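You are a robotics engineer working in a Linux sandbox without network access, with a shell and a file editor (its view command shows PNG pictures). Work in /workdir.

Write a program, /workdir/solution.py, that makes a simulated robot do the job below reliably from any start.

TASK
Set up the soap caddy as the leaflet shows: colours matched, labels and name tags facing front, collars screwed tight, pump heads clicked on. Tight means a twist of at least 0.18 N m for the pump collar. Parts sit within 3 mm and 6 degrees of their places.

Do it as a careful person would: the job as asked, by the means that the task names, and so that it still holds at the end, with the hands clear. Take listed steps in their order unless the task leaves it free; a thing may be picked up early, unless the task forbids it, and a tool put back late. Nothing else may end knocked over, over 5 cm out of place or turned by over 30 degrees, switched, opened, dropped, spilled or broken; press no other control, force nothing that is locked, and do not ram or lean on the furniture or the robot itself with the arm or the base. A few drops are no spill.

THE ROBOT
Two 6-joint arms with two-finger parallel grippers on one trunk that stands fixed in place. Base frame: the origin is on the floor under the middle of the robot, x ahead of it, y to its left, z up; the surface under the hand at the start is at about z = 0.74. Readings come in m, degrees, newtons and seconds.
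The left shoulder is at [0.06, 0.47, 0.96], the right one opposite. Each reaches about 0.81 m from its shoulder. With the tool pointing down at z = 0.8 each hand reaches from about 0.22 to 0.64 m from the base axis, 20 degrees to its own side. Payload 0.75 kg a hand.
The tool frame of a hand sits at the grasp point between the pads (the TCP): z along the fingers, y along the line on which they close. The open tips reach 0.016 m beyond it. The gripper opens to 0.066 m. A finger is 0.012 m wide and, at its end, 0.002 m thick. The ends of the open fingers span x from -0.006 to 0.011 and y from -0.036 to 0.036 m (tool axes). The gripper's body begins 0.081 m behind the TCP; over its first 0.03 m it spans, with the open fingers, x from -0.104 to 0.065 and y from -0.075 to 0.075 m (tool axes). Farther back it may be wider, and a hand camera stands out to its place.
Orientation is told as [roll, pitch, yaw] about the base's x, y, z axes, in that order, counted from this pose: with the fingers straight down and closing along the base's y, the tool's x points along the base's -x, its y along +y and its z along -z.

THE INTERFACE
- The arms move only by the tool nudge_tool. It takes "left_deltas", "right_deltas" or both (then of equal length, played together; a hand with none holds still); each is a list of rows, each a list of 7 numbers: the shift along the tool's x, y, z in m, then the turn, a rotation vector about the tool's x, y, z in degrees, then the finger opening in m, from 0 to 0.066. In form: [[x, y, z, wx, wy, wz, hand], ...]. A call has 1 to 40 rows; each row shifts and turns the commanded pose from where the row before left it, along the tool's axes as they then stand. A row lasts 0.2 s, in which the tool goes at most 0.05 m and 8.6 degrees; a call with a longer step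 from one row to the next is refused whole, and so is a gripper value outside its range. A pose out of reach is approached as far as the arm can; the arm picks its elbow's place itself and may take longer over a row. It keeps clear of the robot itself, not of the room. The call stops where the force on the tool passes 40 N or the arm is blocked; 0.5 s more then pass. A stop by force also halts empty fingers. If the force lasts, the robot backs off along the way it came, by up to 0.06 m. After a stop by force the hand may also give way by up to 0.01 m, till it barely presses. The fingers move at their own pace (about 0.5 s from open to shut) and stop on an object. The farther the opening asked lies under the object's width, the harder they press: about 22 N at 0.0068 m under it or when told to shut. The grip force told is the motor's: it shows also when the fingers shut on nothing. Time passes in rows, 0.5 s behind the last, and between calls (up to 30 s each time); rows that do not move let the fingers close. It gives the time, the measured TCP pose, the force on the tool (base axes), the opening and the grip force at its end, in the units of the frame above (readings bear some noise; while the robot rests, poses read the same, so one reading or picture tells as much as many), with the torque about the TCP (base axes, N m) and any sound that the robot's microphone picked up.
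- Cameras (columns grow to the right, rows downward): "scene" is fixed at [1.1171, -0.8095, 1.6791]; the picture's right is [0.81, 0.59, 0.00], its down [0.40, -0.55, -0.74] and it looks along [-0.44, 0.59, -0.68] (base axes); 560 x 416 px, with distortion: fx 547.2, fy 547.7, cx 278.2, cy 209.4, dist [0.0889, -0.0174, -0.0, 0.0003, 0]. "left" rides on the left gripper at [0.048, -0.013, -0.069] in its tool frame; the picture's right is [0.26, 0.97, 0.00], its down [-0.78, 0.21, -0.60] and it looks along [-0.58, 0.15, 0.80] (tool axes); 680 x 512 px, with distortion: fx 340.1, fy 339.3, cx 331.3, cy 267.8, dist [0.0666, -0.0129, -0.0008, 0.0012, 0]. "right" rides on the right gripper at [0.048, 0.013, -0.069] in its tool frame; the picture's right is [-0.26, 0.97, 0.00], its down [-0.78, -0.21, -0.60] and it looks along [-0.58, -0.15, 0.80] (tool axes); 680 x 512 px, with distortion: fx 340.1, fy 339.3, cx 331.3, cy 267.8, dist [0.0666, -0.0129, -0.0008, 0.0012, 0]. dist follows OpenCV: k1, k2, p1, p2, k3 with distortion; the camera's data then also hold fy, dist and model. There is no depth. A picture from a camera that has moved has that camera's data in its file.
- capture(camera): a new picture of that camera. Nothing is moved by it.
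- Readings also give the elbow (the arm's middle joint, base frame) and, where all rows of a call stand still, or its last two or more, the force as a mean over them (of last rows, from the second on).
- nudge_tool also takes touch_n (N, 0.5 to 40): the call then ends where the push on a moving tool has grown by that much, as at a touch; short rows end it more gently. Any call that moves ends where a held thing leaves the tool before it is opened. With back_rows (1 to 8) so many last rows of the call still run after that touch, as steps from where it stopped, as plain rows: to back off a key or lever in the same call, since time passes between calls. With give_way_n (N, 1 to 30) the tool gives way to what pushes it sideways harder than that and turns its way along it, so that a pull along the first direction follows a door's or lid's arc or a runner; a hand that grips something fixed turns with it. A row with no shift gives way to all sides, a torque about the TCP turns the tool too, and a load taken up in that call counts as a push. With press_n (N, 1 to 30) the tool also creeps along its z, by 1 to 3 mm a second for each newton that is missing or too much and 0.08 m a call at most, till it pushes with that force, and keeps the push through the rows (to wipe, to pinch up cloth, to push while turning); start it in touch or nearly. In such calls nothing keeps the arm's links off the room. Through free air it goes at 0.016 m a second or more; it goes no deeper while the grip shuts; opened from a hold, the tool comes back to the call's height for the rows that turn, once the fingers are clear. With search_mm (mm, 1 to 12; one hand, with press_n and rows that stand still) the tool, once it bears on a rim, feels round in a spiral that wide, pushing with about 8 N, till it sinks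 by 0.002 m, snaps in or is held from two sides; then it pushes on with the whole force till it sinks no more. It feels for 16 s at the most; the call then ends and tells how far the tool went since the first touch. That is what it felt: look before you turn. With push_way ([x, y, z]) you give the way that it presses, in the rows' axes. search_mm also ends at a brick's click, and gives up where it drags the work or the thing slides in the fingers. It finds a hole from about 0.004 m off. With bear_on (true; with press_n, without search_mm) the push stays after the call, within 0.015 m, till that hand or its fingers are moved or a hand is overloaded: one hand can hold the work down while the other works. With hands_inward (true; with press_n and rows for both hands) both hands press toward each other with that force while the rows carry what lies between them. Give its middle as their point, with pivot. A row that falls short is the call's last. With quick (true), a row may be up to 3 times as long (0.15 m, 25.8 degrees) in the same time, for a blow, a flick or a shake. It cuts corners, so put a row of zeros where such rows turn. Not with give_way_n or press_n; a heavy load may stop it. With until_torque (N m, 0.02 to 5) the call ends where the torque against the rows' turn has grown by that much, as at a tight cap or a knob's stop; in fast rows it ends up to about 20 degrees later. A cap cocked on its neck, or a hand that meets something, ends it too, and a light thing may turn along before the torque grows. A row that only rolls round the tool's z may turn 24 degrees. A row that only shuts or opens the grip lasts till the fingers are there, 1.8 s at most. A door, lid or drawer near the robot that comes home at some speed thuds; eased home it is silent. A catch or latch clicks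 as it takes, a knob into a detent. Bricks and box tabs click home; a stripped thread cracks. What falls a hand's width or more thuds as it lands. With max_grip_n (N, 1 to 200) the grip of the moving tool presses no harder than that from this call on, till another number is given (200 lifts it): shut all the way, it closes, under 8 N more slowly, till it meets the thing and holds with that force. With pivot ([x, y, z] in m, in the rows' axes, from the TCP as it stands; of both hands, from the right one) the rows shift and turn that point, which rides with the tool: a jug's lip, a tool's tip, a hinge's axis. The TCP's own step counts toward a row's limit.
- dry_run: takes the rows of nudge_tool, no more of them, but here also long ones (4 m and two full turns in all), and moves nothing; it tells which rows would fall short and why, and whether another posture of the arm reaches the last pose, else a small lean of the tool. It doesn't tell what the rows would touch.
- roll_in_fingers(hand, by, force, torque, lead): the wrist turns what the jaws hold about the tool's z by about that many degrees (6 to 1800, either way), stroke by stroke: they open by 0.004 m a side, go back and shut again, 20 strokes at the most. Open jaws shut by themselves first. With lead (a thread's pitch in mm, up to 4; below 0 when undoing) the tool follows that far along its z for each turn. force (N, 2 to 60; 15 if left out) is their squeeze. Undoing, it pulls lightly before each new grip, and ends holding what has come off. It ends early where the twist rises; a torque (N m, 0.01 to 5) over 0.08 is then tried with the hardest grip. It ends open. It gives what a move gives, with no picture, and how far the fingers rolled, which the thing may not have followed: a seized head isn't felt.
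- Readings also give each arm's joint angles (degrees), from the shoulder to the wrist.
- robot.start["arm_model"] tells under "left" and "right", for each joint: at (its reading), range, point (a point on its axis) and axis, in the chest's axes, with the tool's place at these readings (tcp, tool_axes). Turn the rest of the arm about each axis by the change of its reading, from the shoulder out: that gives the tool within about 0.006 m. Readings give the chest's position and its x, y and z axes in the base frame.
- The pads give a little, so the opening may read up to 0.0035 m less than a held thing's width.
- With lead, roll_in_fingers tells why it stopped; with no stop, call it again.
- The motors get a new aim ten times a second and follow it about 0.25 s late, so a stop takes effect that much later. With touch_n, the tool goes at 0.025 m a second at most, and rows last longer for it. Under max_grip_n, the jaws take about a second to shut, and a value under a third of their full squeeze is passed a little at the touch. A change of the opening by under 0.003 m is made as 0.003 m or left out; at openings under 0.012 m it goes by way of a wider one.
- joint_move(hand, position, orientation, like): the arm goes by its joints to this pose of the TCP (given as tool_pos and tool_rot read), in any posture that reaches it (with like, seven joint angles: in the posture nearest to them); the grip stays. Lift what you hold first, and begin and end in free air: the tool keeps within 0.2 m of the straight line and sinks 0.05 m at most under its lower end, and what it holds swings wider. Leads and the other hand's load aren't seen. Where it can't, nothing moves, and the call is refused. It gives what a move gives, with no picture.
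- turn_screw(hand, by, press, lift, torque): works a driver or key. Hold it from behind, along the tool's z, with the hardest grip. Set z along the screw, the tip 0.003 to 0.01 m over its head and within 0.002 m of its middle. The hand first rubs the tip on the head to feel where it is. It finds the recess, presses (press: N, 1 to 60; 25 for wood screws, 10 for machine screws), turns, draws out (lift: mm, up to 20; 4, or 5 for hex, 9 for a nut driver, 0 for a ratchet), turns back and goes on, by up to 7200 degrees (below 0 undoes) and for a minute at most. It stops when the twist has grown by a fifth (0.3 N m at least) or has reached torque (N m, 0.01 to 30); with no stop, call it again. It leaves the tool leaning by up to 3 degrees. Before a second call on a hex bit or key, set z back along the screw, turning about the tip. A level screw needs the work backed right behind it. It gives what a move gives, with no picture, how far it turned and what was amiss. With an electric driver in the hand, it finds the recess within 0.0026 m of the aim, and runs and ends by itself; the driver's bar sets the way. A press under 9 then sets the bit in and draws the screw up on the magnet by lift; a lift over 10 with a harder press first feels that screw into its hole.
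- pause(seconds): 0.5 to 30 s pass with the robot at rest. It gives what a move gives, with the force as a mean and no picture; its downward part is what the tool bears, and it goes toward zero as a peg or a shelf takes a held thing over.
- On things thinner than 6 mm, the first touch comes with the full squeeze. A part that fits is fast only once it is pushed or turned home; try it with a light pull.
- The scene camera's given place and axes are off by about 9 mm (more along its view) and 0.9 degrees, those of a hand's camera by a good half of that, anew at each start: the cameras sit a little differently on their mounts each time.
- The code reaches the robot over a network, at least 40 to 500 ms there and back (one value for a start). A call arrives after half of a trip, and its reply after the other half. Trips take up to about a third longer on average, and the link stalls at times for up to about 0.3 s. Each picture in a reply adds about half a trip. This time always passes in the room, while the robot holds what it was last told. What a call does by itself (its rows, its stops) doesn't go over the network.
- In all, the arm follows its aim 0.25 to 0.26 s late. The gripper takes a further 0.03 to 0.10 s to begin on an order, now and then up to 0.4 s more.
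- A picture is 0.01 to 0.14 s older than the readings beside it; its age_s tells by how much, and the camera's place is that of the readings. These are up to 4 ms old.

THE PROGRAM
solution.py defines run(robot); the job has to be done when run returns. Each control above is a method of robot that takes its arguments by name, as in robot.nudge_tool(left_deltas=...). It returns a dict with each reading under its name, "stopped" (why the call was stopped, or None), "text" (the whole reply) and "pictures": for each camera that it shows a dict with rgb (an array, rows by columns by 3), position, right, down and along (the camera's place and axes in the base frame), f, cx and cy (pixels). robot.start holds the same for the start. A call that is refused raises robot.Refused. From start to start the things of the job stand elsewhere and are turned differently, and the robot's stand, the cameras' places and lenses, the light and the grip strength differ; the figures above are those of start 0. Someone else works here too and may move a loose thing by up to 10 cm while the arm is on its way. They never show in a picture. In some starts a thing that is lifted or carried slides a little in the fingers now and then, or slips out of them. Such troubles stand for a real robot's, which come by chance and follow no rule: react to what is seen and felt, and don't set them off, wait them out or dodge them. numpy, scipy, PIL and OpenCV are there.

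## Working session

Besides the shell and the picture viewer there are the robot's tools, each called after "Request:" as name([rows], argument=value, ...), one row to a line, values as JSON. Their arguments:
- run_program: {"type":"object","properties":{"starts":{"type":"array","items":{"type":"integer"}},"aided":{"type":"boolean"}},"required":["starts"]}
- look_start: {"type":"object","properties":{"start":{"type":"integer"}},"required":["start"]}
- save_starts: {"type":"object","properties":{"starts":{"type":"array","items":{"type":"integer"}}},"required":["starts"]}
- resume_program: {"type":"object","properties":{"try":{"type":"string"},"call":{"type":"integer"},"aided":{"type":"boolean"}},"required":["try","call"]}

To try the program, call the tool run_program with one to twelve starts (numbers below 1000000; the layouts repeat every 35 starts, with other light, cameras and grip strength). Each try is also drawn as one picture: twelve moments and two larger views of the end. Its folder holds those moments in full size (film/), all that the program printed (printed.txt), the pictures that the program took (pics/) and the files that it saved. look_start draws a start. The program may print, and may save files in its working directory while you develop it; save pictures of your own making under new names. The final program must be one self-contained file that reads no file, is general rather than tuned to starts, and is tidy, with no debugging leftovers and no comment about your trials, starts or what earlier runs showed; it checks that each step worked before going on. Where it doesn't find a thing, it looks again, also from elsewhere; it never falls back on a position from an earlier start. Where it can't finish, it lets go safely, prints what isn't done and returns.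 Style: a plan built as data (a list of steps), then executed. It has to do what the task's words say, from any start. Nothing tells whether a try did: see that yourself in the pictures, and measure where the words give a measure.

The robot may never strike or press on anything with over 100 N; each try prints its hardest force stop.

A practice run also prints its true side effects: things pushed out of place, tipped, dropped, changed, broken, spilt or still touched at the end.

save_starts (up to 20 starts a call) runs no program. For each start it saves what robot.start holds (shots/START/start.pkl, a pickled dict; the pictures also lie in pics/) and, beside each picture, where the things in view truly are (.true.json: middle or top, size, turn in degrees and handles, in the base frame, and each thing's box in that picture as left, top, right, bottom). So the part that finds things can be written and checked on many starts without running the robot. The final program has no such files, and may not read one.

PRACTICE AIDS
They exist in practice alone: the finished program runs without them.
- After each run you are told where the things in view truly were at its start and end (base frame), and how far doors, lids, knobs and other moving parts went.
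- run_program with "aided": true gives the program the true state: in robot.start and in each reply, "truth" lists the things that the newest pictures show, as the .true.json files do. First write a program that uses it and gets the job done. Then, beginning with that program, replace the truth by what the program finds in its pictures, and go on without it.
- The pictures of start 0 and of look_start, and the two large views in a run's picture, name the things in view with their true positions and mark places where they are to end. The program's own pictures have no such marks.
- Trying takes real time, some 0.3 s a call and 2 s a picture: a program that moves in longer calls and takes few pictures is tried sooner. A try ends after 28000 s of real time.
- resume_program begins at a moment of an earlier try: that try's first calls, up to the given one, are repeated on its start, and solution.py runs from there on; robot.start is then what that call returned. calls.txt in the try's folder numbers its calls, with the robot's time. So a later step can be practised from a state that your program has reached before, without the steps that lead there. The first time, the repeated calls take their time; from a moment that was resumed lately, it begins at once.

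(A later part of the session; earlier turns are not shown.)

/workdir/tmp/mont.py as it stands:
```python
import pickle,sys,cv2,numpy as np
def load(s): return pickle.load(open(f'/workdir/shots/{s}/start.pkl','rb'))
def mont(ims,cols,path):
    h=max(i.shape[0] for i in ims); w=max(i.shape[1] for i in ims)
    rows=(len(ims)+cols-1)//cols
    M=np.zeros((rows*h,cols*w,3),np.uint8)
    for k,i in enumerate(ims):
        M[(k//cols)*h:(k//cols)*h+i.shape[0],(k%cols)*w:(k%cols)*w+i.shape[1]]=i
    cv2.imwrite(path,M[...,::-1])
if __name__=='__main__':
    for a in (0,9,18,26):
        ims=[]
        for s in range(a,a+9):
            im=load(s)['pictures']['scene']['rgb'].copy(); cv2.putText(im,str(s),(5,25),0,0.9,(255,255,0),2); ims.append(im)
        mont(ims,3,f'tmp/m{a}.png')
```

```bash
cd /workdir/runs/004_start0; ls . pics | head -80; head -c 7000 printed.txt; head -20 calls.txt
```

```text
.:
calls.txt
film
film.png
log.pkl
pics
printed.txt
solution.py

pics:
000_left.json
000_left.png
000_right.json
000_right.png
000_scene.json
000_scene.png
004_right.json
004_right.png
010_right.json
010_right.png
012_right.json
012_right.png
015_right.json
015_right.png
017_right.json
017_right.png
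019_right.json
019_right.png
023_right.json
023_right.png
025_right.json
025_right.png
027_right.json
027_right.png
031_right.json
031_right.png
034_right.json
034_right.png
036_right.json
036_right.png
038_right.json
038_right.png
040_right.json
040_right.png
045_left.json
045_left.png
048_left.json
048_left.png
050_left.json
050_left.png
054_left.json
054_left.png
056_left.json
056_left.png
060_left.json
060_left.png
[{'name': 'square pump bottle', 'centre': [0.48, -0.305, 0.803], 'size': [0.05, 0.05, 0.119], 'yaw': 98.0, 'tilt': 0, 'foot_top_z': [0.744, 0.863]}, {'name': 'name tag', 'centre': [0.575, -0.22, 0.762], 'size': [0.044, 0.004, 0.036], 'yaw': 90.0, 'tilt': 0, 'foot_top_z': [0.744, 0.78]}]
right go [ 0.3466 -0.2334  1.0745] err mm [0.  0.1 0. ] deg [0. 0. 0.] F [0.9, 0.2, 1.7] None q [39.6, 2.9, 0.0, 83.7, -0.1, 94.2, 39.4] pics [] t 0.9 0.27
time: 0.9
left_tool_pos: [0.3277, 0.1312, 1.034]
left_tool_rot: [0.8, 0.6, -0.1]
left_ft_force: [-1.5, 1.8, -0.7]
left_mean force: [-1.07, 1.76, -1.1]
left_moment: [-0.06, -0.14, 0.0]
left_gripper_width: 0.0659
left_finger_force: 0.1
left_joint angles: [51.7, 15.0, 0.0, 75.1, 0.0, 90.8, 51.5]
left_elbow: [0.144, 0.3639, 1.2342]
right_tool_pos: [0.3466, -0.2333, 1.0745]
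right_tool_rot: [-0.6, 0.5, 0.1]
right_ft_force: [0.9, 0.2, 1.7]
right_mean force: [0.52, 0.14, 0.35]
right_moment: [0.03, 0.0, 0.06]
right_gripper_width: 0.0659
right_finger_force: 0.1
right_joint angles: [39.6, 2.9, 0.0, 83.7, -0.1, 94.2, 39.4]
right_elbow: [0.1181, -0.4219, 1.2568]
right joints allow a turn about the tool's z of: [130.0, -210.0]
chest position: [-0.0, -0.0001, 0.9601]
chest axes: [[1.0, 0.0, 0.0], [0.0, 1.0, 0.0], [0.0, 0.0, 1.0]]
dict_keys(['stopped', 'text', 'time', 'left_tool_pos', 'left_tool_rot', 'left_ft_force', 'left_mean force', 'left_moment', 'left_gripper_width', 'left_finger_force', 'left_joint angles', 'left_elbow', 'right_tool_pos', 'right_tool_rot', 'right_ft_force', 'right_mean force', 'right_moment', 'right_gripper_width', 'right_finger_force', 'right_joint angles', 'right_elbow', "right joints allow a turn about the tool's z of", 'chest position', 'chest axes', 'truth', 'pictures'])
right go [ 0.3466 -0.2334  1.0745] err mm [0. 0. 0.] deg [0. 0. 0.] F [1.4, 0.4, 0.5] None q [39.6, 2.9, 0.0, 83.7, -0.1, 94.2, 39.4] pics [] t 1.9 0.28
right go [ 0.3466 -0.2334  1.0745] err mm [ 0.   0.  -0.1] deg [0. 0. 0.] F [0.4, 0.9, -0.4] None q [39.6, 2.9, 0.0, 83.7, -0.1, 94.2, 39.4] pics [] t 2.8 0.26
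snap a 0.62
taken
dict_keys(['stopped', 'text', 'taken', 'truth', 'pictures'])
right go [ 0.45 -0.25  1.08] err mm [-1.1 -1.  -0.1] deg [ 0.   0.  -0.1] F [-4.1, -2.4, -2.9] None q [29.4, 18.4, 0.0, 61.2, 0.0, 100.4, 29.5] pics [] t 4.5 0.45
right go [ 0.45 -0.25  1.08] err mm [-0.9 -0.7  0.8] deg [0. 0. 0.] F [-3.8, -0.9, -1.7] None q [29.4, 18.6, 0.0, 60.9, 0.0, 100.6, 29.4] pics [] t 5.4 0.29
right go [ 0.45 -0.25  1.08] err mm [-0.8 -0.7  0.8] deg [0. 0. 0.] F [-3.4, -1.3, -1.4] None q [29.4, 18.6, 0.0, 60.9, 0.0, 100.6, 29.4] pics [] t 6.4 0.46
right go [ 0.5   -0.305  0.97 ] err mm [0.2 0.8 4.3] deg [ 0.1 -0.3  0. ] F [0.7, -0.5, 1.6] None q [20.6, 23.0, 0.0, 74.5, 0.0, 82.3, 20.6] pics [] t 7.9 0.51
snap bottles 0.62
right go [ 0.575 -0.305  0.93 ] err mm [-2.6  1.1 -0.8] deg [0.  0.2 0. ] F [-6.9, -1.7, -2.0] None q [17.9, 40.5, 0.0, 53.4, 0.1, 86.3, 17.9] pics [] t 9.6 0.42
snap tags 0.57
right go [ 0.657 -0.305  0.9  ] err mm [-34.6   1.3  14.1] deg [ 0.3 -0.1 -0.2] F [-2.2, -1.0, -0.3] None q [16.4, 62.7, 0.0, 13.9, 0.2, 103.2, 16.6] pics [] t 11.2 0.37
snap clips_hi 0.68
right go [ 0.657 -0.305  0.8  ] err mm [-34.9   1.   17.1] deg [ 0.2 -0.  -0.3] F [-0.1, -0.3, 1.7] None q [16.4, 59.7, 0.0, 38.5, 0.2, 81.8, 16.6] pics [] t 13.0 0.48
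snap clips 0.56
right go [ 0.657 -0.305  0.78 ] err mm [-34.2   1.3  16.8] deg [ 0.2 -0.  -0.3] F [1.5, 0.4, 2.0] None q [16.4, 61.4, 0.0, 39.2, 0.3, 79.4, 16.5] pics [] t 14.2 0.32
snap clips_lo 0.53
right go [ 0.657 -0.305  0.95 ] err mm [-35.7   1.7 -31.7] deg [ 0.3 -0.2  0. ] F [-2.4, -1.0, 0.9] None q [16.5, 61.9, 0.0, 14.8, 0.3, 103.1, 16.5] pics [] t 16.1 0.51
right go [ 0.52 -0.02  0.95] err mm [  8.2 -96.6 -31.6] deg [ 0.4 -0.4  0.4] F [-1.4, -1.0, 1.2] None q [37.0, 62.9, 0.0, 12.7, 0.1, 103.9, 36.5] pics [] t 18.2 0.7
snap caddy_hi 0.76
right go [ 0.52 -0.02  0.88] err mm [  8.6 -98.1 -38.9] deg [-0.1  0.4  0.1] F [5.5, 4.0, 0.3] None q [36.8, 59.2, 0.0, 34.9, 0.1, 86.3, 36.7] pics [] t 19.9 0.46
snap caddy 0.59
right go [ 0.55 -0.02  0.83] err mm [  2.  -97.4 -19.3] deg [ 0.4 -0.4 -0.1] F [-1.1, -0.7, -0.3] None q [35.6, 71.4, 0.0, 16.5, 0.2, 91.6, 35.6] pics [] t 21.7 0.44
snap caddy_lo 0.53
right go [ 0.52 -0.02  0.92] err mm [  -2.4 -102.7  -41.7] deg [-1.1  1.6  0.1] F [1.5, 0.7, -2.9] None q [37.2, 55.6, 0.0, 34.8, 0.1, 91.5, 37.0] pics [] t 23.3 0.42
right go [ 0.52 -0.02  0.92] err mm [  -1.  -101.3  -34.6] deg [-0.5  0.9 -0.3] F [5.6, 4.8, -1.0] None q [37.2, 55.1, 0.0, 34.5, 0.1, 91.5, -52.5] pics [] t 26.6 1.04
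snap caddy_90 0.68
right go [ 0.52 -0.02  0.92] err mm [  -1.1 -101.2  -34.5] deg [-0.5  0.9 -0.2] F [8.0, 5.5, -0.9] None q [37.2, 55.0, 0.0, 34.7, 0.1, 91.3, -132.7] pics [] t 29.9 0.86
snap leaf1 0.74
right go [ 0.47 -0.08  0.92] err mm [ -1.  -99.7 -29.4] deg [-0.2  1.1 -0.2] F [4.4, 3.6, -1.2] None q [39.7, 27.7, 0.0, 84.5, -12.8, 59.5, -124.5] pics [] t 31.4 0.42
snap leaf2 0.58
right go [0.47 0.   0.9 ] err mm [  -2.2 -100.3  -21. ] deg [ 0.5 -0.2  0.2] F [-4.9, -4.1, -0.1] None q [46.6, 38.1, 0.0, 68.9, -13.6, 64.9, -118.6] pics [] t 33.1 0.42
snap leaf3 0.58
right go [0.47 0.04 0.86] err mm [ 1.000e-01 -1.019e+02 -1.980e+01] deg [ 0.1 -0.5  0.1] F [-4.9, -5.0, -1.0] None q [47.9, 49.5, 0.0, 54.7, -9.4, 70.2, -119.6] pics [] t 34.6 0.36
snap leaf4 0.53
right go [ 0.52 -0.02  0.97] err mm [   0.5 -100.4  -17.8] deg [ 0.6 -1.2  0.2] F [-0.6, 0.1, 1.6] None q [37.3, 57.0, 0.0, 17.8, -0.3, 103.8, -53.0] pics [] t 37.9 0.9
right go [ 0.52 -0.25  0.99] err mm [   0.6 -100.3  -31.1] deg [0.3 1.1 0.4] F [5.7, 2.2, -0.1] None q [14.3, 25.5, 0.0, 73.4, 0.6, 82.0, 13.8] pics [] t 41.1 1.08
left go [0.45  0.275 1.05 ] err mm [-1.5  2.7  0. ] deg [-0.3  0.1  0.3] F [-4.6, 2.0, -2.8] None q [26.2, 14.8, 0.0, 72.4, 0.3, 92.9, 26.5] pics [] t 42.9 0.56
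snap l0 0.82
left go [0.458 0.275 0.94 ] err mm [ 0.5 -1.4  4.9] deg [-0.4 -0.1 -0.1] F [1.0, -0.5, 1.7] None q [26.1, 19.0, 0.0, 86.4, 0.4, 74.4, 25.8] pics [] t 44.5 0.45
snap pumps 0.59
left go [0.56  0.275 0.96 ] err mm [-1.1 -0.4 -0.2] deg [-0.3  0.3  0.2] F [-6.0, 2.6, -1.9] None q [21.2, 39.5, 0.0, 49.4, 0.4, 91.3, 21.4] pics [] t 46.1 0.39
snap l1 0.53
left go [0.64  0.275 0.96 ] err mm [-44.4   0.1  -2.8] deg [-0.2  0.8  0.2] F [-2.7, 0.4, -0.3] None q [19.8, 57.8, 0.0, 15.3, 0.5, 107.7, 20.2] pics [] t 47.5 0.34
left go [0.64  0.275 0.8  ] err mm [-44.5  -0.8   3. ] deg [-0.4 -0.   0.3] F [-5.3, 2.3, 0.3] None q [19.9, 55.3, 0.0, 50.0, 0.5, 74.6, 20.0] pics [] t 49.2 0.46
snap heads 0.65
left go [0.58  0.275 0.8  ] err mm [-46.9  -1.7 -12.5] deg [ 0.2  1.5 -0.2] F [6.1, -3.2, -3.3] None q [22.4, 44.9, 0.0, 73.6, 0.5, 63.0, 21.9] pics [] t 50.7 0.35
snap collars 0.57
left go [0.64  0.275 0.96 ] err mm [-45.5  -1.1  -6.2] deg [-0.1  1.4  0.1] F [-2.0, 1.1, 0.0] None q [19.9, 58.5, 0.0, 14.5, 0.6, 108.3, 20.1] pics [] t 52.9 0.61
left go [0.52 0.   0.93] err mm [ 27.1 158.6  24.1] deg [-1.1 -0.8 -0.2] F [-0.6, -0.3, 1.0] None q1 0.9 s nudge_tool
2 1.9 s nudge_tool
3 2.8 s nudge_tool
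4 3.0 s capture
5 4.5 s nudge_tool
6 5.4 s nudge_tool
7 6.4 s nudge_tool
8 7.9 s nudge_tool
9 8.1 s capture
10 9.6 s nudge_tool
11 9.9 s capture
12 11.2 s nudge_tool
13 11.4 s capture
14 13.0 s nudge_tool
15 13.2 s capture
16 14.2 s nudge_tool
17 14.5 s capture
18 16.1 s nudge_tool
19 18.2 s nudge_tool
20 18.5 s capture
```

View /workdir/runs/004_start0/film.png

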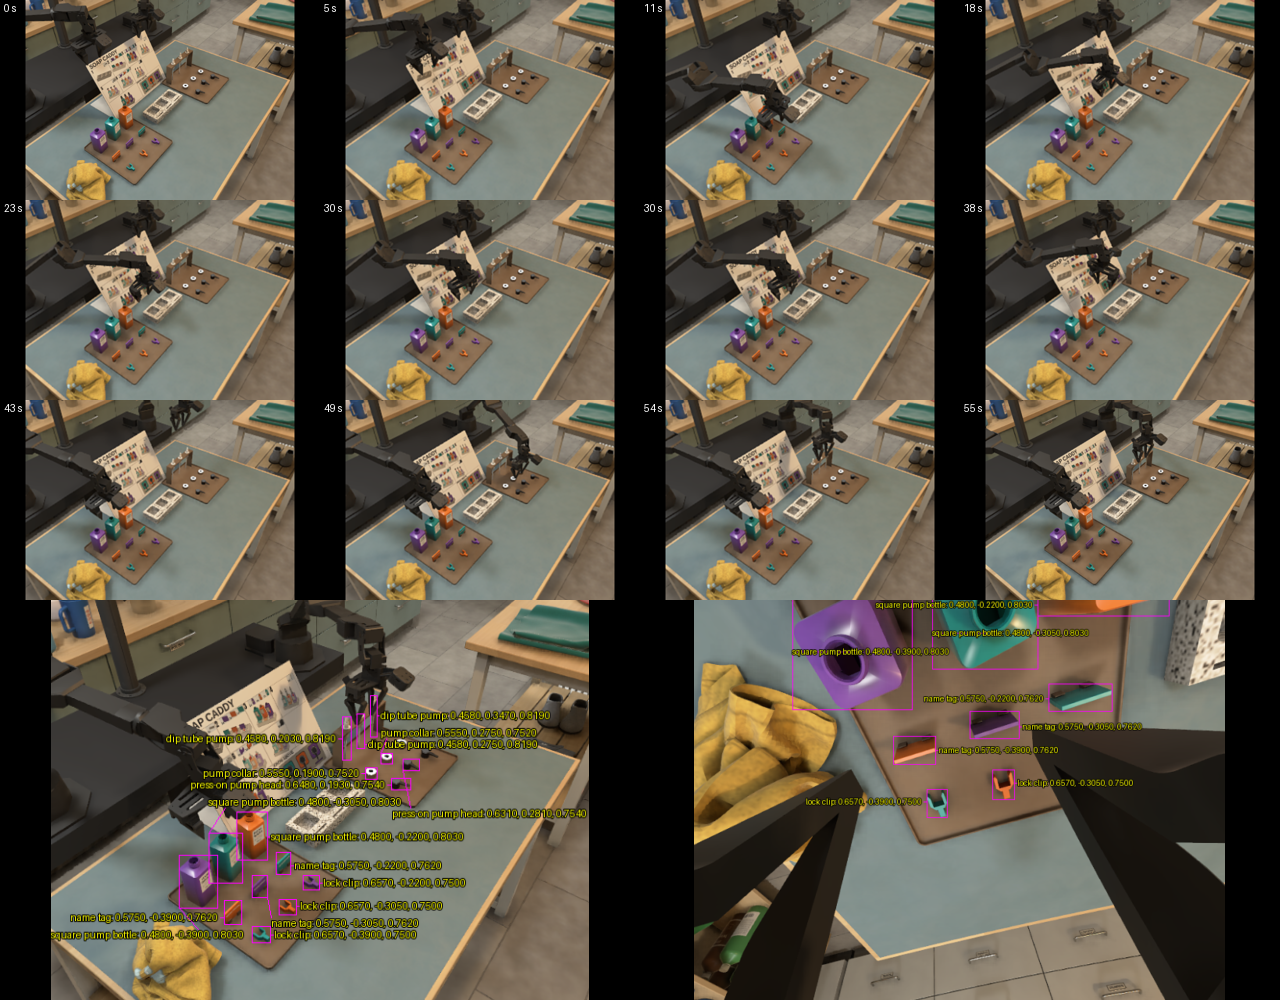

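```bash
cd /workdir; python3 -c "
import sys; sys.path.insert(0,'tmp')
from mont import *
L=pickle.load(open('runs/004_start0/log.pkl','rb'))
d={n:r['pictures'][s]['rgb'] for n,s,r,_ in L}
mont([d[k] for k in ['bottles','tags','clips','caddy','leaf1','leaf3']],3,'tmp/a.png')
mont([d[k] for k in ['leaf4','pumps','l1','heads','collars','lcaddy']],3,'tmp/b.png')
print(L[3][2]['pictures']['right'].keys(), L[3][2]['taken'])
"
```

```text
dict_keys(['position', 'right', 'down', 'along', 'f', 'cx', 'cy', 'fy', 'dist', 'model', 'age_s', 'rgb']) 
```

View /workdir/tmp/a.png

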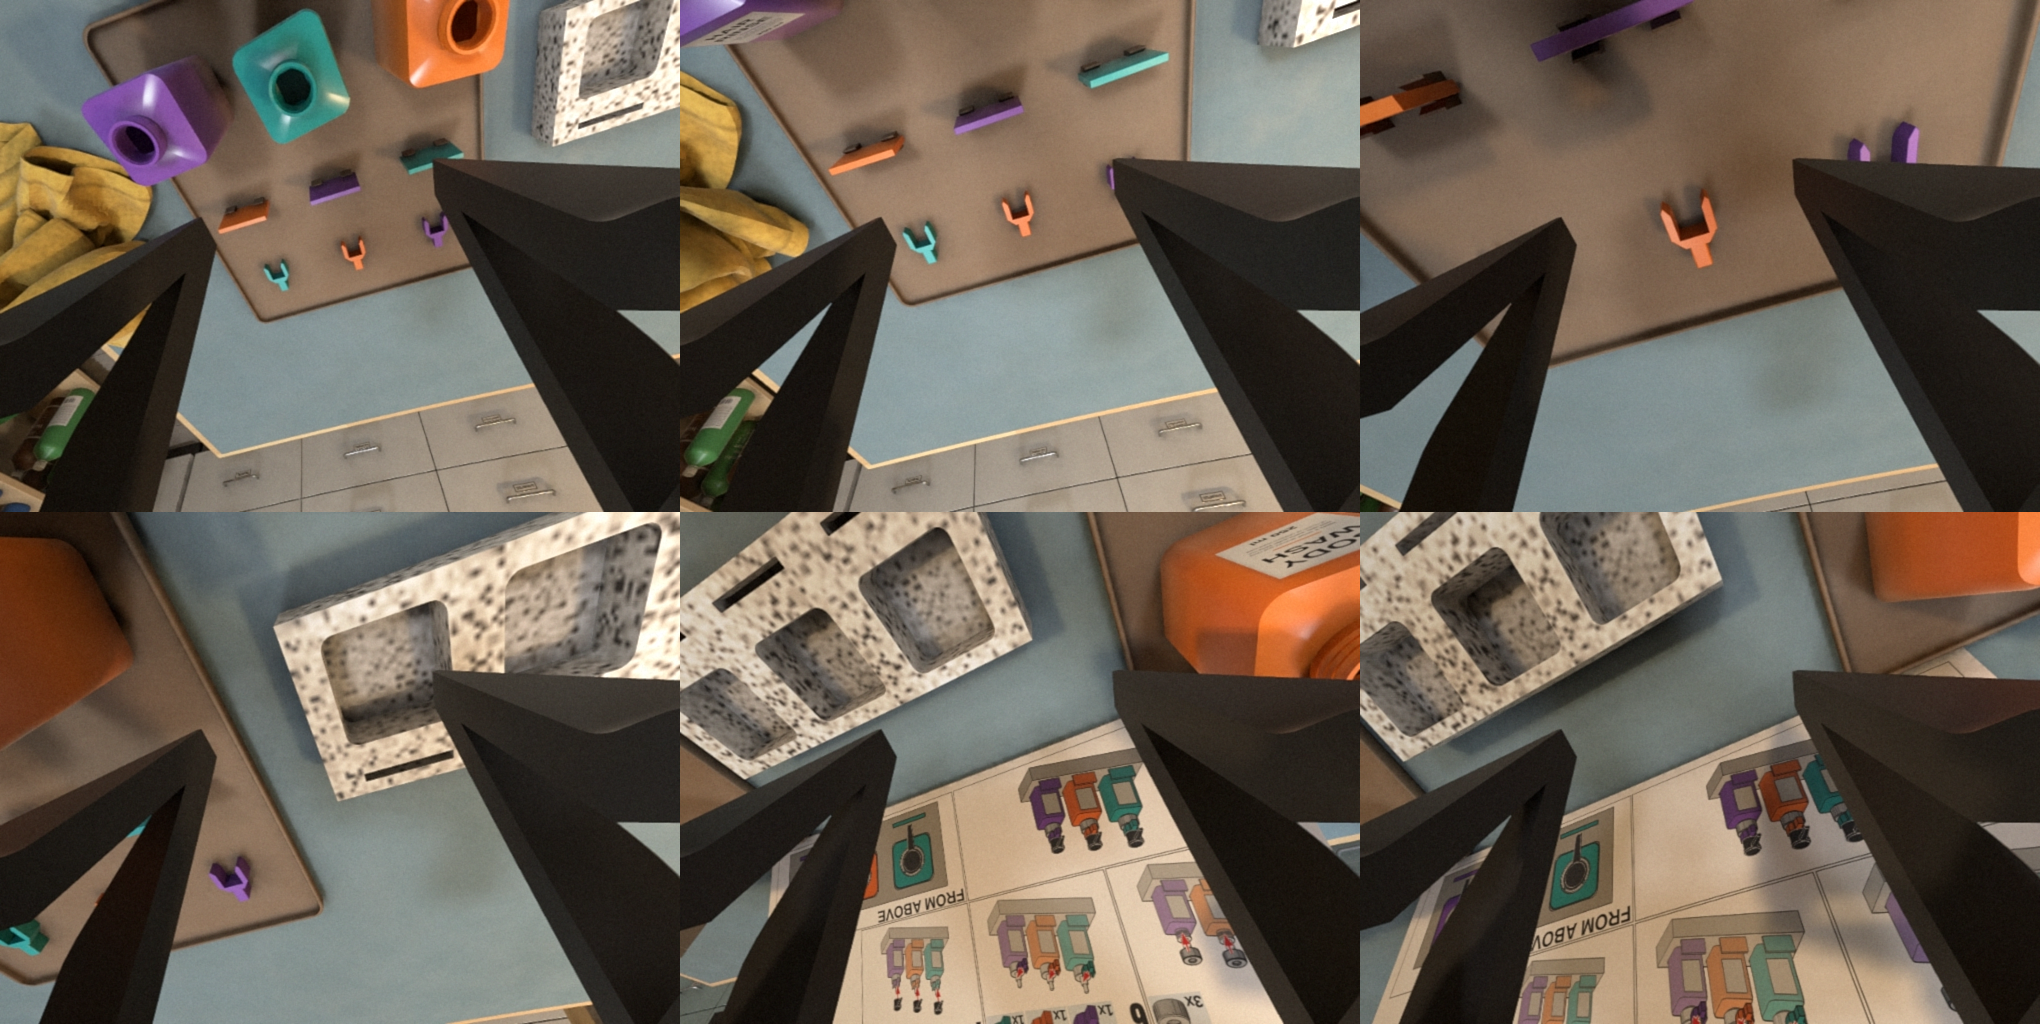

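View /workdir/tmp/b.png

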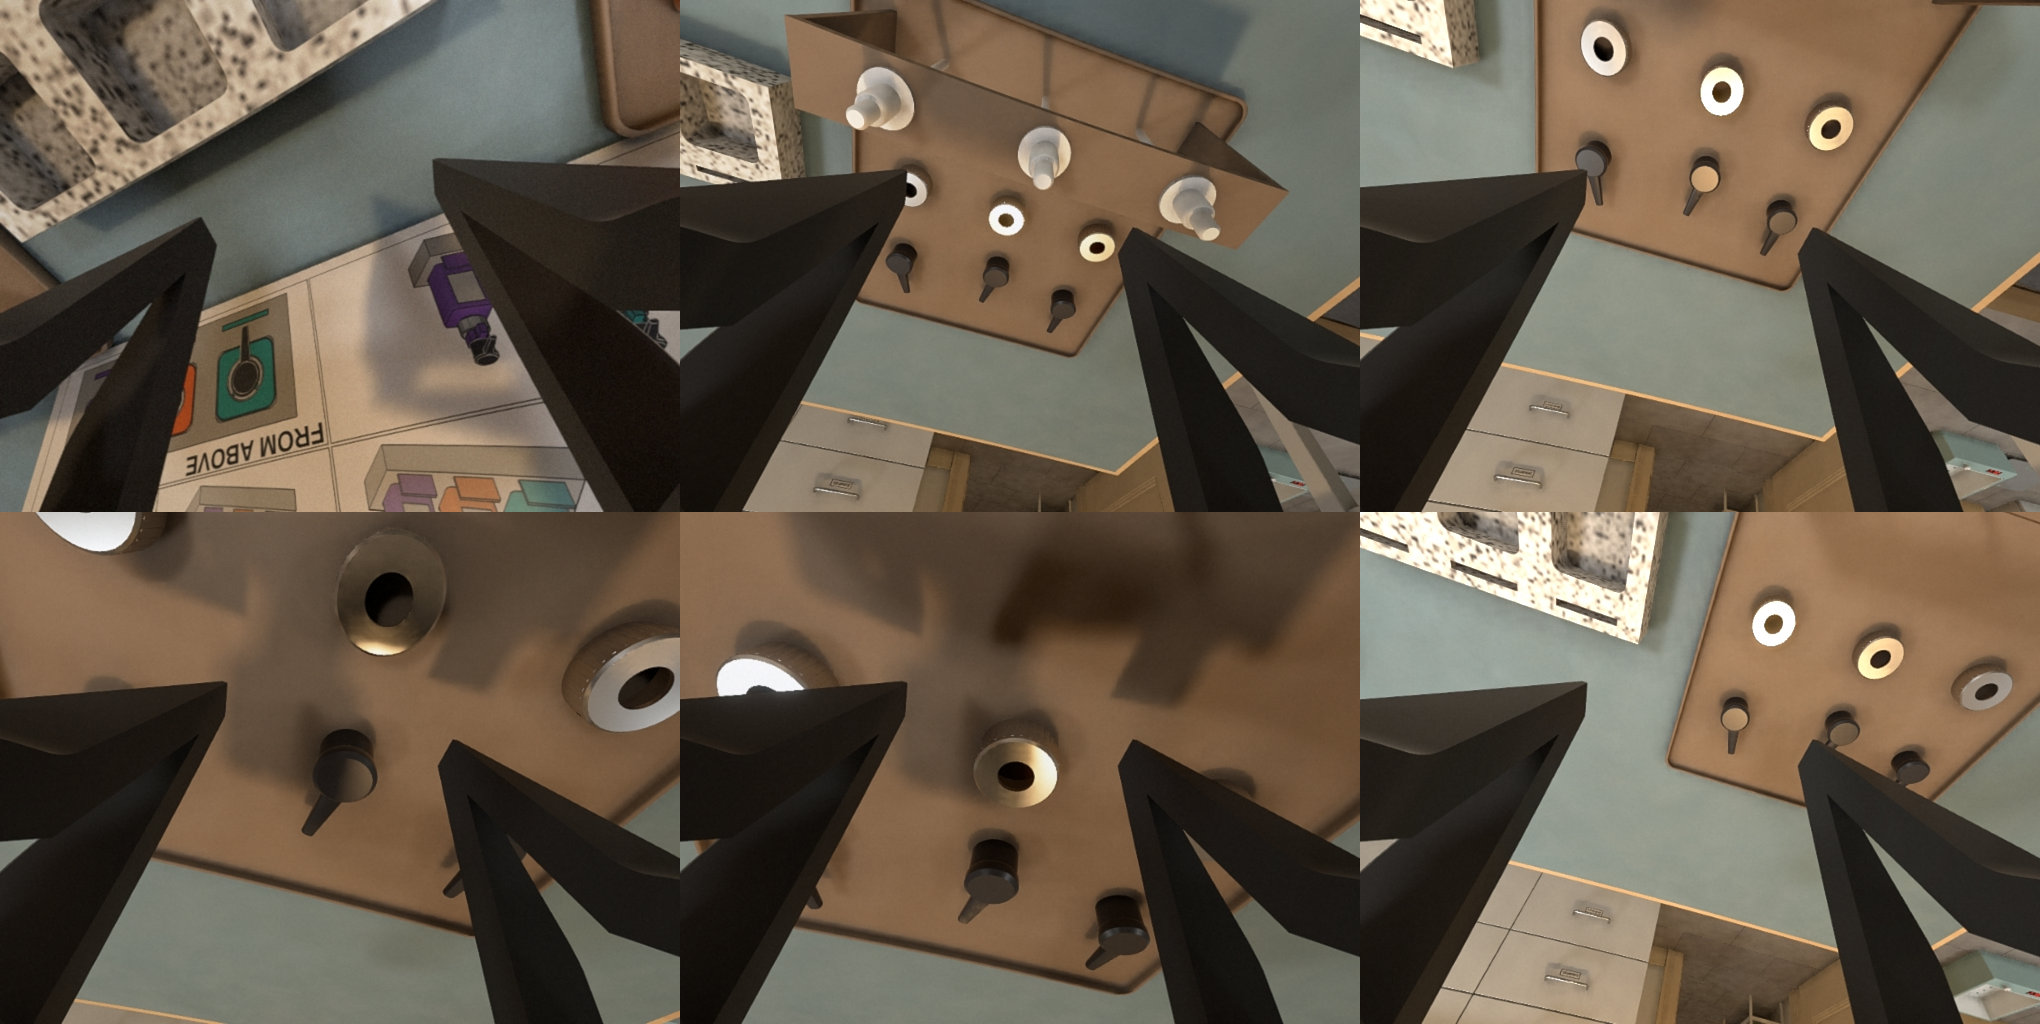

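```bash
cd /workdir; cat > tmp/c.py <<'E'
import pickle,json,sys,cv2,numpy as np
from scipy.spatial.transform import Rotation as Rot
from scipy.optimize import least_squares
np.set_printoptions(precision=4,suppress=True,linewidth=200)
from mont import mont,load
R0=np.diag([-1.,1,-1])
def rpy(r,p,y): return Rot.from_euler('xyz',[r,p,y],degrees=True).as_matrix()@R0
def rv(v): return Rot.from_rotvec(v).as_matrix()
def camR(p): 
    M=np.array([p['right'],p['down'],p['along']]).T
    u,_,vt=np.linalg.svd(M); return u@vt
def proj(pic,P,R=None,t=None):
    if R is None: R=camR(pic); t=np.array(pic['position'])
    Q=(np.asarray(P)-t)@R
    x=Q[...,0]/Q[...,2]; y=Q[...,1]/Q[...,2]; k1,k2,p1,p2,k3=pic['dist']
    r2=x*x+y*y; d=1+k1*r2+k2*r2*r2
    return np.stack([pic['f']*(x*d+2*p1*x*y+p2*(r2+2*x*x))+pic['cx'],pic['fy']*(y*d+p1*(r2+2*y*y)+2*p2*x*y)+pic['cy']],-1)
def corners(t):
    s=np.array(t['size'])/2
    C=np.array([[a,b,c] for a in(-1,1) for b in(-1,1) for c in(-1,1)])*s
    return C@rv([0,0,np.radians(t['yaw'])]).T+t['centre']
E
cat > tmp/t1.py <<'E'
from c import *
L=pickle.load(open('runs/004_start0/log.pkl','rb'))
for n,s,r,rep in L:
    pic=r['pictures'][s]
    T=[t for t in r['truth'] if 'box' in t]
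    if n=='bottles':
        for t in r['truth']: print(t)
    T=[t for t in T if np.abs(np.array(t['box'])-300).max()<450]
    if len(T)<3: continue
    Rc=camR(pic); pc=np.array(pic['position'])
    def res(x):
        o=[]
        for t in T:
            uv=proj(pic,corners(t),rv(x[:3])@Rc,pc+x[3:]); o+=list(np.r_[uv.min(0),uv.max(0)]-t['box'])
        return np.array(o)
    q=least_squares(res,np.zeros(6),loss='soft_l1')
    print(n,len(T),np.degrees(q.x[:3]).round(2),(q.x[3:]*1000).round(1),'rms',np.sqrt(np.mean(q.fun**2)).round(2), np.abs(res(np.zeros(6))).mean().round(1))
    if n in('bottles','pumps'): print([t['name'] for t in T]);print(q.fun.reshape(-1,4).round(1))
E
python3 tmp/t1.py; ls runs/004_start0/pics/*true* | head -3
```

```text
{'name': 'square pump bottle', 'centre': [0.48, -0.305, 0.803], 'size': [0.05, 0.05, 0.119], 'yaw': 98.0, 'tilt': 0, 'foot_top_z': [0.744, 0.863]}
{'name': 'name tag', 'centre': [0.575, -0.22, 0.762], 'size': [0.044, 0.004, 0.036], 'yaw': 90.0, 'tilt': 0, 'foot_top_z': [0.744, 0.78]}
{'name': 'dip tube pump', 'centre': [0.458, 0.203, 0.819], 'size': [0.024, 0.024, 0.143], 'yaw': 90.0, 'tilt': 0, 'foot_top_z': [0.748, 0.891]}
{'name': 'lock clip', 'centre': [0.657, -0.39, 0.75], 'size': [0.022, 0.036, 0.012], 'yaw': 90.0, 'tilt': 0, 'foot_top_z': [0.744, 0.756]}
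{'name': 'square pump bottle', 'centre': [0.48, -0.22, 0.803], 'size': [0.05, 0.05, 0.119], 'yaw': 84.0, 'tilt': 0, 'foot_top_z': [0.744, 0.863]}
{'name': 'name tag', 'centre': [0.575, -0.39, 0.762], 'size': [0.044, 0.004, 0.036], 'yaw': 90.0, 'tilt': 0, 'foot_top_z': [0.744, 0.78]}
{'name': 'dip tube pump', 'centre': [0.458, 0.275, 0.819], 'size': [0.024, 0.024, 0.143], 'yaw': 90.0, 'tilt': 0, 'foot_top_z': [0.748, 0.891]}
{'name': 'lock clip', 'centre': [0.657, -0.305, 0.75], 'size': [0.022, 0.036, 0.012], 'yaw': 90.0, 'tilt': 0, 'foot_top_z': [0.744, 0.756]}
{'name': 'square pump bottle', 'centre': [0.48, -0.39, 0.803], 'size': [0.05, 0.05, 0.119], 'yaw': 94.0, 'tilt': 0, 'foot_top_z': [0.744, 0.863]}
{'name': 'name tag', 'centre': [0.575, -0.305, 0.762], 'size': [0.044, 0.004, 0.036], 'yaw': 90.0, 'tilt': 0, 'foot_top_z': [0.744, 0.78]}
{'name': 'dip tube pump', 'centre': [0.458, 0.347, 0.819], 'size': [0.024, 0.024, 0.143], 'yaw': 90.0, 'tilt': 0, 'foot_top_z': [0.748, 0.891]}
{'name': 'lock clip', 'centre': [0.657, -0.22, 0.75], 'size': [0.022, 0.036, 0.012], 'yaw': 90.0, 'tilt': 0, 'foot_top_z': [0.744, 0.756]}
{'name': 'pump collar', 'centre': [0.555, 0.19, 0.752], 'size': [0.032, 0.03, 0.016], 'yaw': 90.0, 'tilt': 0, 'foot_top_z': [0.744, 0.76]}
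{'name': 'press-on pump head', 'centre': [0.648, 0.193, 0.754], 'size': [0.026, 0.053, 0.021], 'yaw': 105.0, 'tilt': 0, 'foot_top_z': [0.744, 0.765]}
{'name': 'pump collar', 'centre': [0.555, 0.275, 0.752], 'size': [0.032, 0.03, 0.016], 'yaw': 90.0, 'tilt': 0, 'foot_top_z': [0.744, 0.76]}
{'name': 'press-on pump head', 'centre': [0.631, 0.281, 0.754], 'size': [0.026, 0.053, 0.021], 'yaw': 82.0, 'tilt': 0, 'foot_top_z': [0.744, 0.765]}ls: cannot access 'runs/004_start0/pics/*true*': No such file or directory
```

```bash
cd /workdir; cat > tmp/t1.py <<'E'
from c import *
for s in range(0,35):
  d=load(s)
  for side in ('right','left','scene'):
    pic=d['pictures'][side]
    T=[t for t in json.load(open(f'shots/{s}/pics/000_{side}.true.json'))['things'] if 'box' in t]
    T=[t for t in T if np.abs(np.array(t['box'])-300).max()<450]
    if len(T)<5: continue
    Rc=camR(pic); pc=np.array(pic['position'])
    def res(x):
        o=[]
        for t in T:
            uv=proj(pic,corners(t),rv(x[:3])@Rc,pc+x[3:]); o+=list(np.r_[uv.min(0),uv.max(0)]-t['box'])
        return np.array(o)
    q=least_squares(res,np.zeros(6),loss='soft_l1')
    if s<12: print(s,side,len(T),np.degrees(q.x[:3]).round(2),(q.x[3:]*1000).round(1),'rms',np.sqrt(np.mean(q.fun**2)).round(2), np.abs(res(np.zeros(6))).mean().round(1))
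    if s==0 and side=='right': print([t['name'] for t in T]);print(q.fun.reshape(-1,4).round(1))
E
python3 tmp/t1.py; python3 -c "
import sys; sys.path.insert(0,'tmp')
from c import *
for s in range(0,35,3):
    d=load(s)
    for side in ('left','right'):
        p=d['pictures'][side]; R=rpy(*d[side+'_tool_rot'])
        print(s,side,p['f'],p['cx'],p['cy'],p['dist'],R.T@(p['position']-np.array(d[side+'_tool_pos'])),(R.T@camR(p))[:,2],p['rgb'].shape)
"
```

```text
0 right 10 [ 5.75  6.99 -0.53] [ 29.6 -14.9  54.9] rms 7.38 14.3
['square pump bottle', 'name tag', 'lock clip', 'square pump bottle', 'name tag', 'lock clip', 'square pump bottle', 'name tag', 'lock clip', 'pump collar']
[[  0.2  -0.8   4.    0.9]
 [ -1.8   0.4  -3.1  -2. ]
 [  0.1   0.    2.8   3.5]
 [ -1.    1.5   0.1  -0.6]
 [  2.2  -0.7   2.2  -2.1]
 [ -1.3  -0.    2.    2.9]
 [-18.9  -2.2   5.8   1.2]
 [  0.    0.1   0.1  -1.9]
 [ -3.4  -0.3  -1.2   3.1]
 [-37.7  -2.5   1.9  15.3]]
0 left 8 [-9.93  3.99  4.51] [-6.1  0.8 81.7] rms 20.67 27.6
0 scene 16 [-3.27  1.38  2.09] [73.6 36.  86.2] rms 1.91 3.4
1 right 9 [1.62 4.56 0.26] [16.5 -3.8 35.8] rms 4.38 4.8
1 left 6 [-1.8  -2.33 -4.11] [ 2.1 19.3 15. ] rms 24.26 24.4
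1 scene 16 [-3.46  0.85  2.  ] [48.2 34.1 22.5] rms 2.4 7.1
2 right 9 [2.43 4.6  2.19] [11.5 -3.8 36.6] rms 5.1 9.3
2 left 9 [-3.99  7.    3.7 ] [14.6 12.  50.6] rms 15.17 20.7
2 scene 16 [ 0.56 -7.24  0.62] [-116.1  -16.    69.3] rms 2.66 4.9
3 right 9 [3.49 8.87 2.34] [ 25.2 -22.6  57.7] rms 17.85 12.3
3 left 6 [-2.35  6.99  2.69] [14.3 -4.2 53.1] rms 12.29 18.1
3 scene 16 [ 2.73  1.65 -1.84] [ 50.  -23.6  61.4] rms 3.05 3.6
4 right 9 [-1.    6.66  2.41] [ 29.2 -17.8  36.3] rms 6.58 12.4
4 left 9 [-6.39  8.61 -1.54] [64.7 52.8 48.6] rms 20.4 20.7
4 scene 16 [-2.02 -6.87 -0.13] [-117.    32.1   31.3] rms 2.33 2.5
5 right 10 [-2.36  3.37  2.6 ] [36.7 18.8 20.5] rms 7.19 14.0
5 left 6 [ 0.97  1.86 -6.71] [ -3.1 -17.6  54.4] rms 15.45 31.8
5 scene 16 [-1.23 -7.49 -0.08] [-130.4    7.7   14.2] rms 2.66 4.9
6 left 8 [-14.1    4.29  -1.24] [16.4 75.4 57.5] rms 25.11 31.8
6 scene 16 [ 3.07  0.51 -0.57] [ 44.1 -12.8  82.7] rms 2.66 3.1
7 right 9 [ 4.02  4.04 -1.21] [11.1  2.  45.6] rms 7.13 9.5
7 left 7 [-2.77  2.56 -0.4 ] [ 8.8 12.  42. ] rms 6.39 8.6
7 scene 16 [-3.06  1.19  1.23] [40.7 55.6 45.2] rms 2.22 4.7
8 left 7 [-6.81  5.96  5.6 ] [-14.3   1.1  68.8] rms 26.91 31.4
8 scene 16 [-2.7  -6.22 -0.42] [-136.1   51.2   59.9] rms 1.54 3.2
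9 left 7 [-5.86  3.9   4.22] [ 4.7 22.2 42. ] rms 15.52 19.6
9 scene 16 [-1.34 -8.78 -0.2 ] [-183.2   41.3   51.8] rms 1.63 3.0
10 left 7 [-7.46  4.98  1.58] [24.8 29.2 40.6] rms 7.5 9.0
10 scene 16 [-2.52 -7.35 -0.03] [-207.3   83.4   73.1] rms 1.4 5.4
11 right 9 [1.05 8.17 4.39] [ 34.8 -10.   26.1] rms 3.53 11.3
11 left 7 [-0.44 23.48 -1.71] [190.1   3.1 164.3] rms 24.4 27.5
11 scene 16 [-2.36 -6.09 -0.62] [-109.5   49.    36.6] rms 2.36 3.9
0 left 340.1 331.3 267.8 [ 0.0666 -0.0129 -0.0008  0.0012  0.    ] [ 0.0476 -0.013  -0.0705] [-0.5776  0.1531  0.8019] (512, 680, 3)
0 right 340.1 331.3 267.8 [ 0.0666 -0.0129 -0.0008  0.0012  0.    ] [ 0.0486  0.0122 -0.0697] [-0.5767 -0.1528  0.8025] (512, 680, 3)
3 left 340.1 331.3 267.8 [ 0.0666 -0.0129 -0.0008  0.0012  0.    ] [ 0.0479 -0.0125 -0.0706] [-0.5767  0.1521  0.8027] (512, 680, 3)
3 right 340.1 331.3 267.8 [ 0.0666 -0.0129 -0.0008  0.0012  0.    ] [ 0.0476  0.0133 -0.0698] [-0.5752 -0.1536  0.8034] (512, 680, 3)
6 left 340.1 331.3 267.8 [ 0.0666 -0.0129 -0.0008  0.0012  0.    ] [ 0.0481 -0.0128 -0.0706] [-0.5786  0.1513  0.8015] (512, 680, 3)
6 right 340.1 331.3 267.8 [ 0.0666 -0.0129 -0.0008  0.0012  0.    ] [ 0.0487  0.0132 -0.07  ] [-0.5775 -0.1535  0.8018] (512, 680, 3)
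9 left 340.1 331.3 267.8 [ 0.0666 -0.0129 -0.0008  0.0012  0.    ] [ 0.0481 -0.0129 -0.071 ] [-0.5784  0.1513  0.8016] (512, 680, 3)
9 right 340.1 331.3 267.8 [ 0.0666 -0.0129 -0.0008  0.0012  0.    ] [ 0.049   0.0126 -0.0698] [-0.5776 -0.1537  0.8017] (512, 680, 3)
12 left 340.1 331.3 267.8 [ 0.0666 -0.0129 -0.0008  0.0012  0.    ] [ 0.0478 -0.0126 -0.0711] [-0.5779  0.1524  0.8017] (512, 680, 3)
12 right 340.1 331.3 267.8 [ 0.0666 -0.0129 -0.0008  0.0012  0.    ] [ 0.0472  0.0131 -0.07  ] [-0.5779 -0.1521  0.8018] (512, 680, 3)
15 left 340.1 331.3 267.8 [ 0.0666 -0.0129 -0.0008  0.0012  0.    ] [ 0.0476 -0.0128 -0.0707] [-0.5761  0.1519  0.8031] (512, 680, 3)
15 right 340.1 331.3 267.8 [ 0.0666 -0.0129 -0.0008  0.0012  0.    ] [ 0.0484  0.0122 -0.0696] [-0.5757 -0.1552  0.8028] (512, 680, 3)
18 left 340.1 331.3 267.8 [ 0.0666 -0.0129 -0.0008  0.0012  0.    ] [ 0.0481 -0.0121 -0.071 ] [-0.5765  0.1532  0.8026] (512, 680, 3)
18 right 340.1 331.3 267.8 [ 0.0666 -0.0129 -0.0008  0.0012  0.    ] [ 0.0483  0.0132 -0.0698] [-0.576  -0.1519  0.8032] (512, 680, 3)
21 left 340.1 331.3 267.8 [ 0.0666 -0.0129 -0.0008  0.0012  0.    ] [ 0.0477 -0.0124 -0.0705] [-0.5773  0.1516  0.8023] (512, 680, 3)
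21 right 340.1 331.3 267.8 [ 0.0666 -0.0129 -0.0008  0.0012  0.    ] [ 0.0469  0.0129 -0.0696] [-0.5755 -0.1538  0.8032] (512, 680, 3)
24 left 340.1 331.3 267.8 [ 0.0666 -0.0129 -0.0008  0.0012  0.    ] [ 0.0474 -0.0129 -0.0706] [-0.5759  0.1532  0.803 ] (512, 680, 3)
24 right 340.1 331.3 267.8 [ 0.0666 -0.0129 -0.0008  0.0012  0.    ] [ 0.0478  0.012  -0.0698] [-0.5773 -0.1516  0.8023] (512, 680, 3)
27 left 340.1 331.3 267.8 [ 0.0666 -0.0129 -0.0008  0.0012  0.    ] [ 0.0477 -0.0123 -0.0706] [-0.5772  0.1531  0.8021] (512, 680, 3)
27 right 340.1 331.3 267.8 [ 0.0666 -0.0129 -0.0008  0.0012  0.    ] [ 0.0471  0.0133 -0.0695] [-0.5771 -0.1522  0.8024] (512, 680, 3)
30 left 340.1 331.3 267.8 [ 0.0666 -0.0129 -0.0008  0.0012  0.    ] [ 0.0474 -0.0129 -0.0708] [-0.5773  0.1508  0.8025] (512, 680, 3)
30 right 340.1 331.3 267.8 [ 0.0666 -0.0129 -0.0008  0.0012  0.    ] [ 0.0481  0.0119 -0.0693] [-0.5768 -0.1548  0.8021] (512, 680, 3)
33 left 340.1 331.3 267.8 [ 0.0666 -0.0129 -0.0008  0.0012  0.    ] [ 0.0477 -0.0127 -0.0707] [-0.5761  0.1518  0.8031] (512, 680, 3)
33 right 340.1 331.3 267.8 [ 0.0666 -0.0129 -0.0008  0.0012  0.    ] [ 0.0472  0.012  -0.0697] [-0.5762 -0.1547  0.8025] (512, 680, 3)
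```

```bash
cd /workdir; cat >> tmp/c.py <<'E'
def ray(pic,uv,R=None):
    if R is None: R=camR(pic)
    K=np.array([[pic['f'],0,pic['cx']],[0,pic['fy'],pic['cy']],[0,0,1]])
    n=cv2.undistortPoints(np.array(uv,float).reshape(-1,1,2),K,np.array(pic['dist'],float)).reshape(-1,2)
    return np.c_[n,np.ones(len(n))]@R.T
def onz(pic,uv,z,R=None,t=None):
    d=ray(pic,uv,R); t=np.array(pic['position']) if t is None else t
    return t+d*((z-t[2])/d[:,2])[:,None]
def truth(s): return json.load(open(f'/workdir/shots/{s}/pics/000_scene.true.json'))['things']
def kit(s):
    T=truth(s)
    b=sorted([t['centre'] for t in T if t['name']=='square pump bottle'],key=lambda c:c[1])
    p=sorted([t['centre'] for t in T if t['name']=='dip tube pump'],key=lambda c:c[1])
    d=np.mean(p,0)-np.mean(b,0); yaw=np.arctan2(d[1],d[0])-np.arctan2(0.58,-0.022)
    R=rv([0,0,yaw]); o=np.mean(b,0)+R@[0.04,0.29,0]; o[2]=0.74
    return R,o,yaw
def ortho(pic,Rk,o,z,ext=(-0.35,0.25,-0.5,0.5),ppm=1500,R=None,t=None):
    xs=np.arange(ext[0],ext[1],1/ppm); ys=np.arange(ext[2],ext[3],1/ppm)
    X,Y=np.meshgrid(xs,ys,indexing='ij'); P=np.stack([X,Y,np.full_like(X,z)],-1)@Rk.T+o
    uv=proj(pic,P,R,t).astype(np.float32)
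    return cv2.remap(pic['rgb'],uv[...,0],uv[...,1],cv2.INTER_CUBIC)
E
cat > tmp/t1.py <<'E'
from c import *
s=13
pic=load(s)['pictures']['scene']; Rk,o,yaw=kit(s)
im=ortho(pic,Rk,o,0.0)
for x in np.arange(-0.35,0.25,0.05):
    v=int((x+0.35)*1500); cv2.line(im,(0,v),(1500,v),(255,255,0),1); cv2.putText(im,f'{x:.2f}',(0,v+14),0,0.5,(255,255,255),1)
for y in np.arange(-0.5,0.5,0.05):
    v=int((y+0.5)*1500); cv2.line(im,(v,0),(v,900),(255,255,0),1); cv2.putText(im,f'{y:.2f}',(v,890),0,0.5,(255,255,255),1)
cv2.imwrite('tmp/a.png',im[...,::-1])
def tri(obs):
    A=np.zeros((3,3));b=np.zeros(3)
    for s,uv in obs:
        pic=load(s)['pictures']['scene']; Rk,o,_=kit(s)
        d=ray(pic,[uv])[0]@Rk; d/=np.linalg.norm(d); c=(pic['position']-o)@Rk
        M=np.eye(3)-np.outer(d,d); A+=M; b+=M@c
    return np.linalg.solve(A,b)
print('TL',tri([(11,(184,33.6)),(15,(103,120)),(0,(124,134)),(16,(163,186)),(17,(297,67)),(14,(298,86)),(8,(280,112))]))
print('TR',tri([(11,(414,29.4)),(1,(261,28)),(0,(248,62)),(16,(263,121)),(14,(429,136)),(3,(434,150)),(8,(442,113))]))
print('BR',tri([(11,(392,165)),(3,(362,247)),(6,(370,270)),(8,(425,205))]))
print('BL',tri([(11,(202.6,168)),(15,(184,240)),(17,(263,174)),(14,(265,196)),(8,(280,203))]))
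for s in range(35):
    Rk,o,y=kit(s); print(s,o[:2],round(np.degrees(y),1),end=' | ')
E
python3 tmp/t1.py
```

```text
TL [-0.2394 -0.2097  0.2663]
TR [-0.2354  0.2052  0.2739]
BR [-0.0932  0.2112  0.0407]
BL [-0.1105 -0.2089 -0.0347]
0 [ 0.52  -0.015] -0.0 | 1 [0.466  0.1293] 0.5 | 2 [0.47  0.135] 0.0 | 3 [0.4693 0.0876] 2.7 | 4 [0.4733 0.1307] 1.1 | 5 [ 0.4701 -0.0605] 0.8 | 6 [0.5221 0.0256] 2.7 | 7 [ 0.4705 -0.0273] -0.4 | 8 [0.569  0.0393] 0.5 | 9 [0.4822 0.0845] -0.6 | 10 [0.4707 0.0811] 0.2 | 11 [0.5113 0.0762] 0.3 | 12 [ 0.5146 -0.0563] -1.6 | 13 [ 0.5126 -0.0068] 0.3 | 14 [0.5123 0.024 ] -0.1 | 15 [0.5143 0.0269] -0.1 | 16 [0.5297 0.0226] 1.0 | 17 [ 0.516  -0.0775] 0.8 | 18 [ 0.509  -0.0276] 0.6 | 19 [0.5658 0.043 ] -0.0 | 20 [0.519  0.0407] -0.5 | 21 [ 0.527  -0.0215] 0.8 | 22 [0.522  0.1399] -0.2 | 23 [ 0.5205 -0.0721] -0.1 | 24 [0.513  0.0374] 0.6 | 25 [0.5235 0.0312] 0.4 | 26 [0.5205 0.0351] 1.8 | 27 [0.511  0.0444] -0.8 | 28 [0.5293 0.124 ] 1.5 | 29 [0.4766 0.1266] 0.9 | 30 [0.5172 0.1458] -1.2 | 31 [0.5715 0.0272] 1.9 | 32 [0.5178 0.1284] 0.6 | 33 [0.57  0.035] 0.0 | 34 [0.57  0.035] 0.0 | 
```

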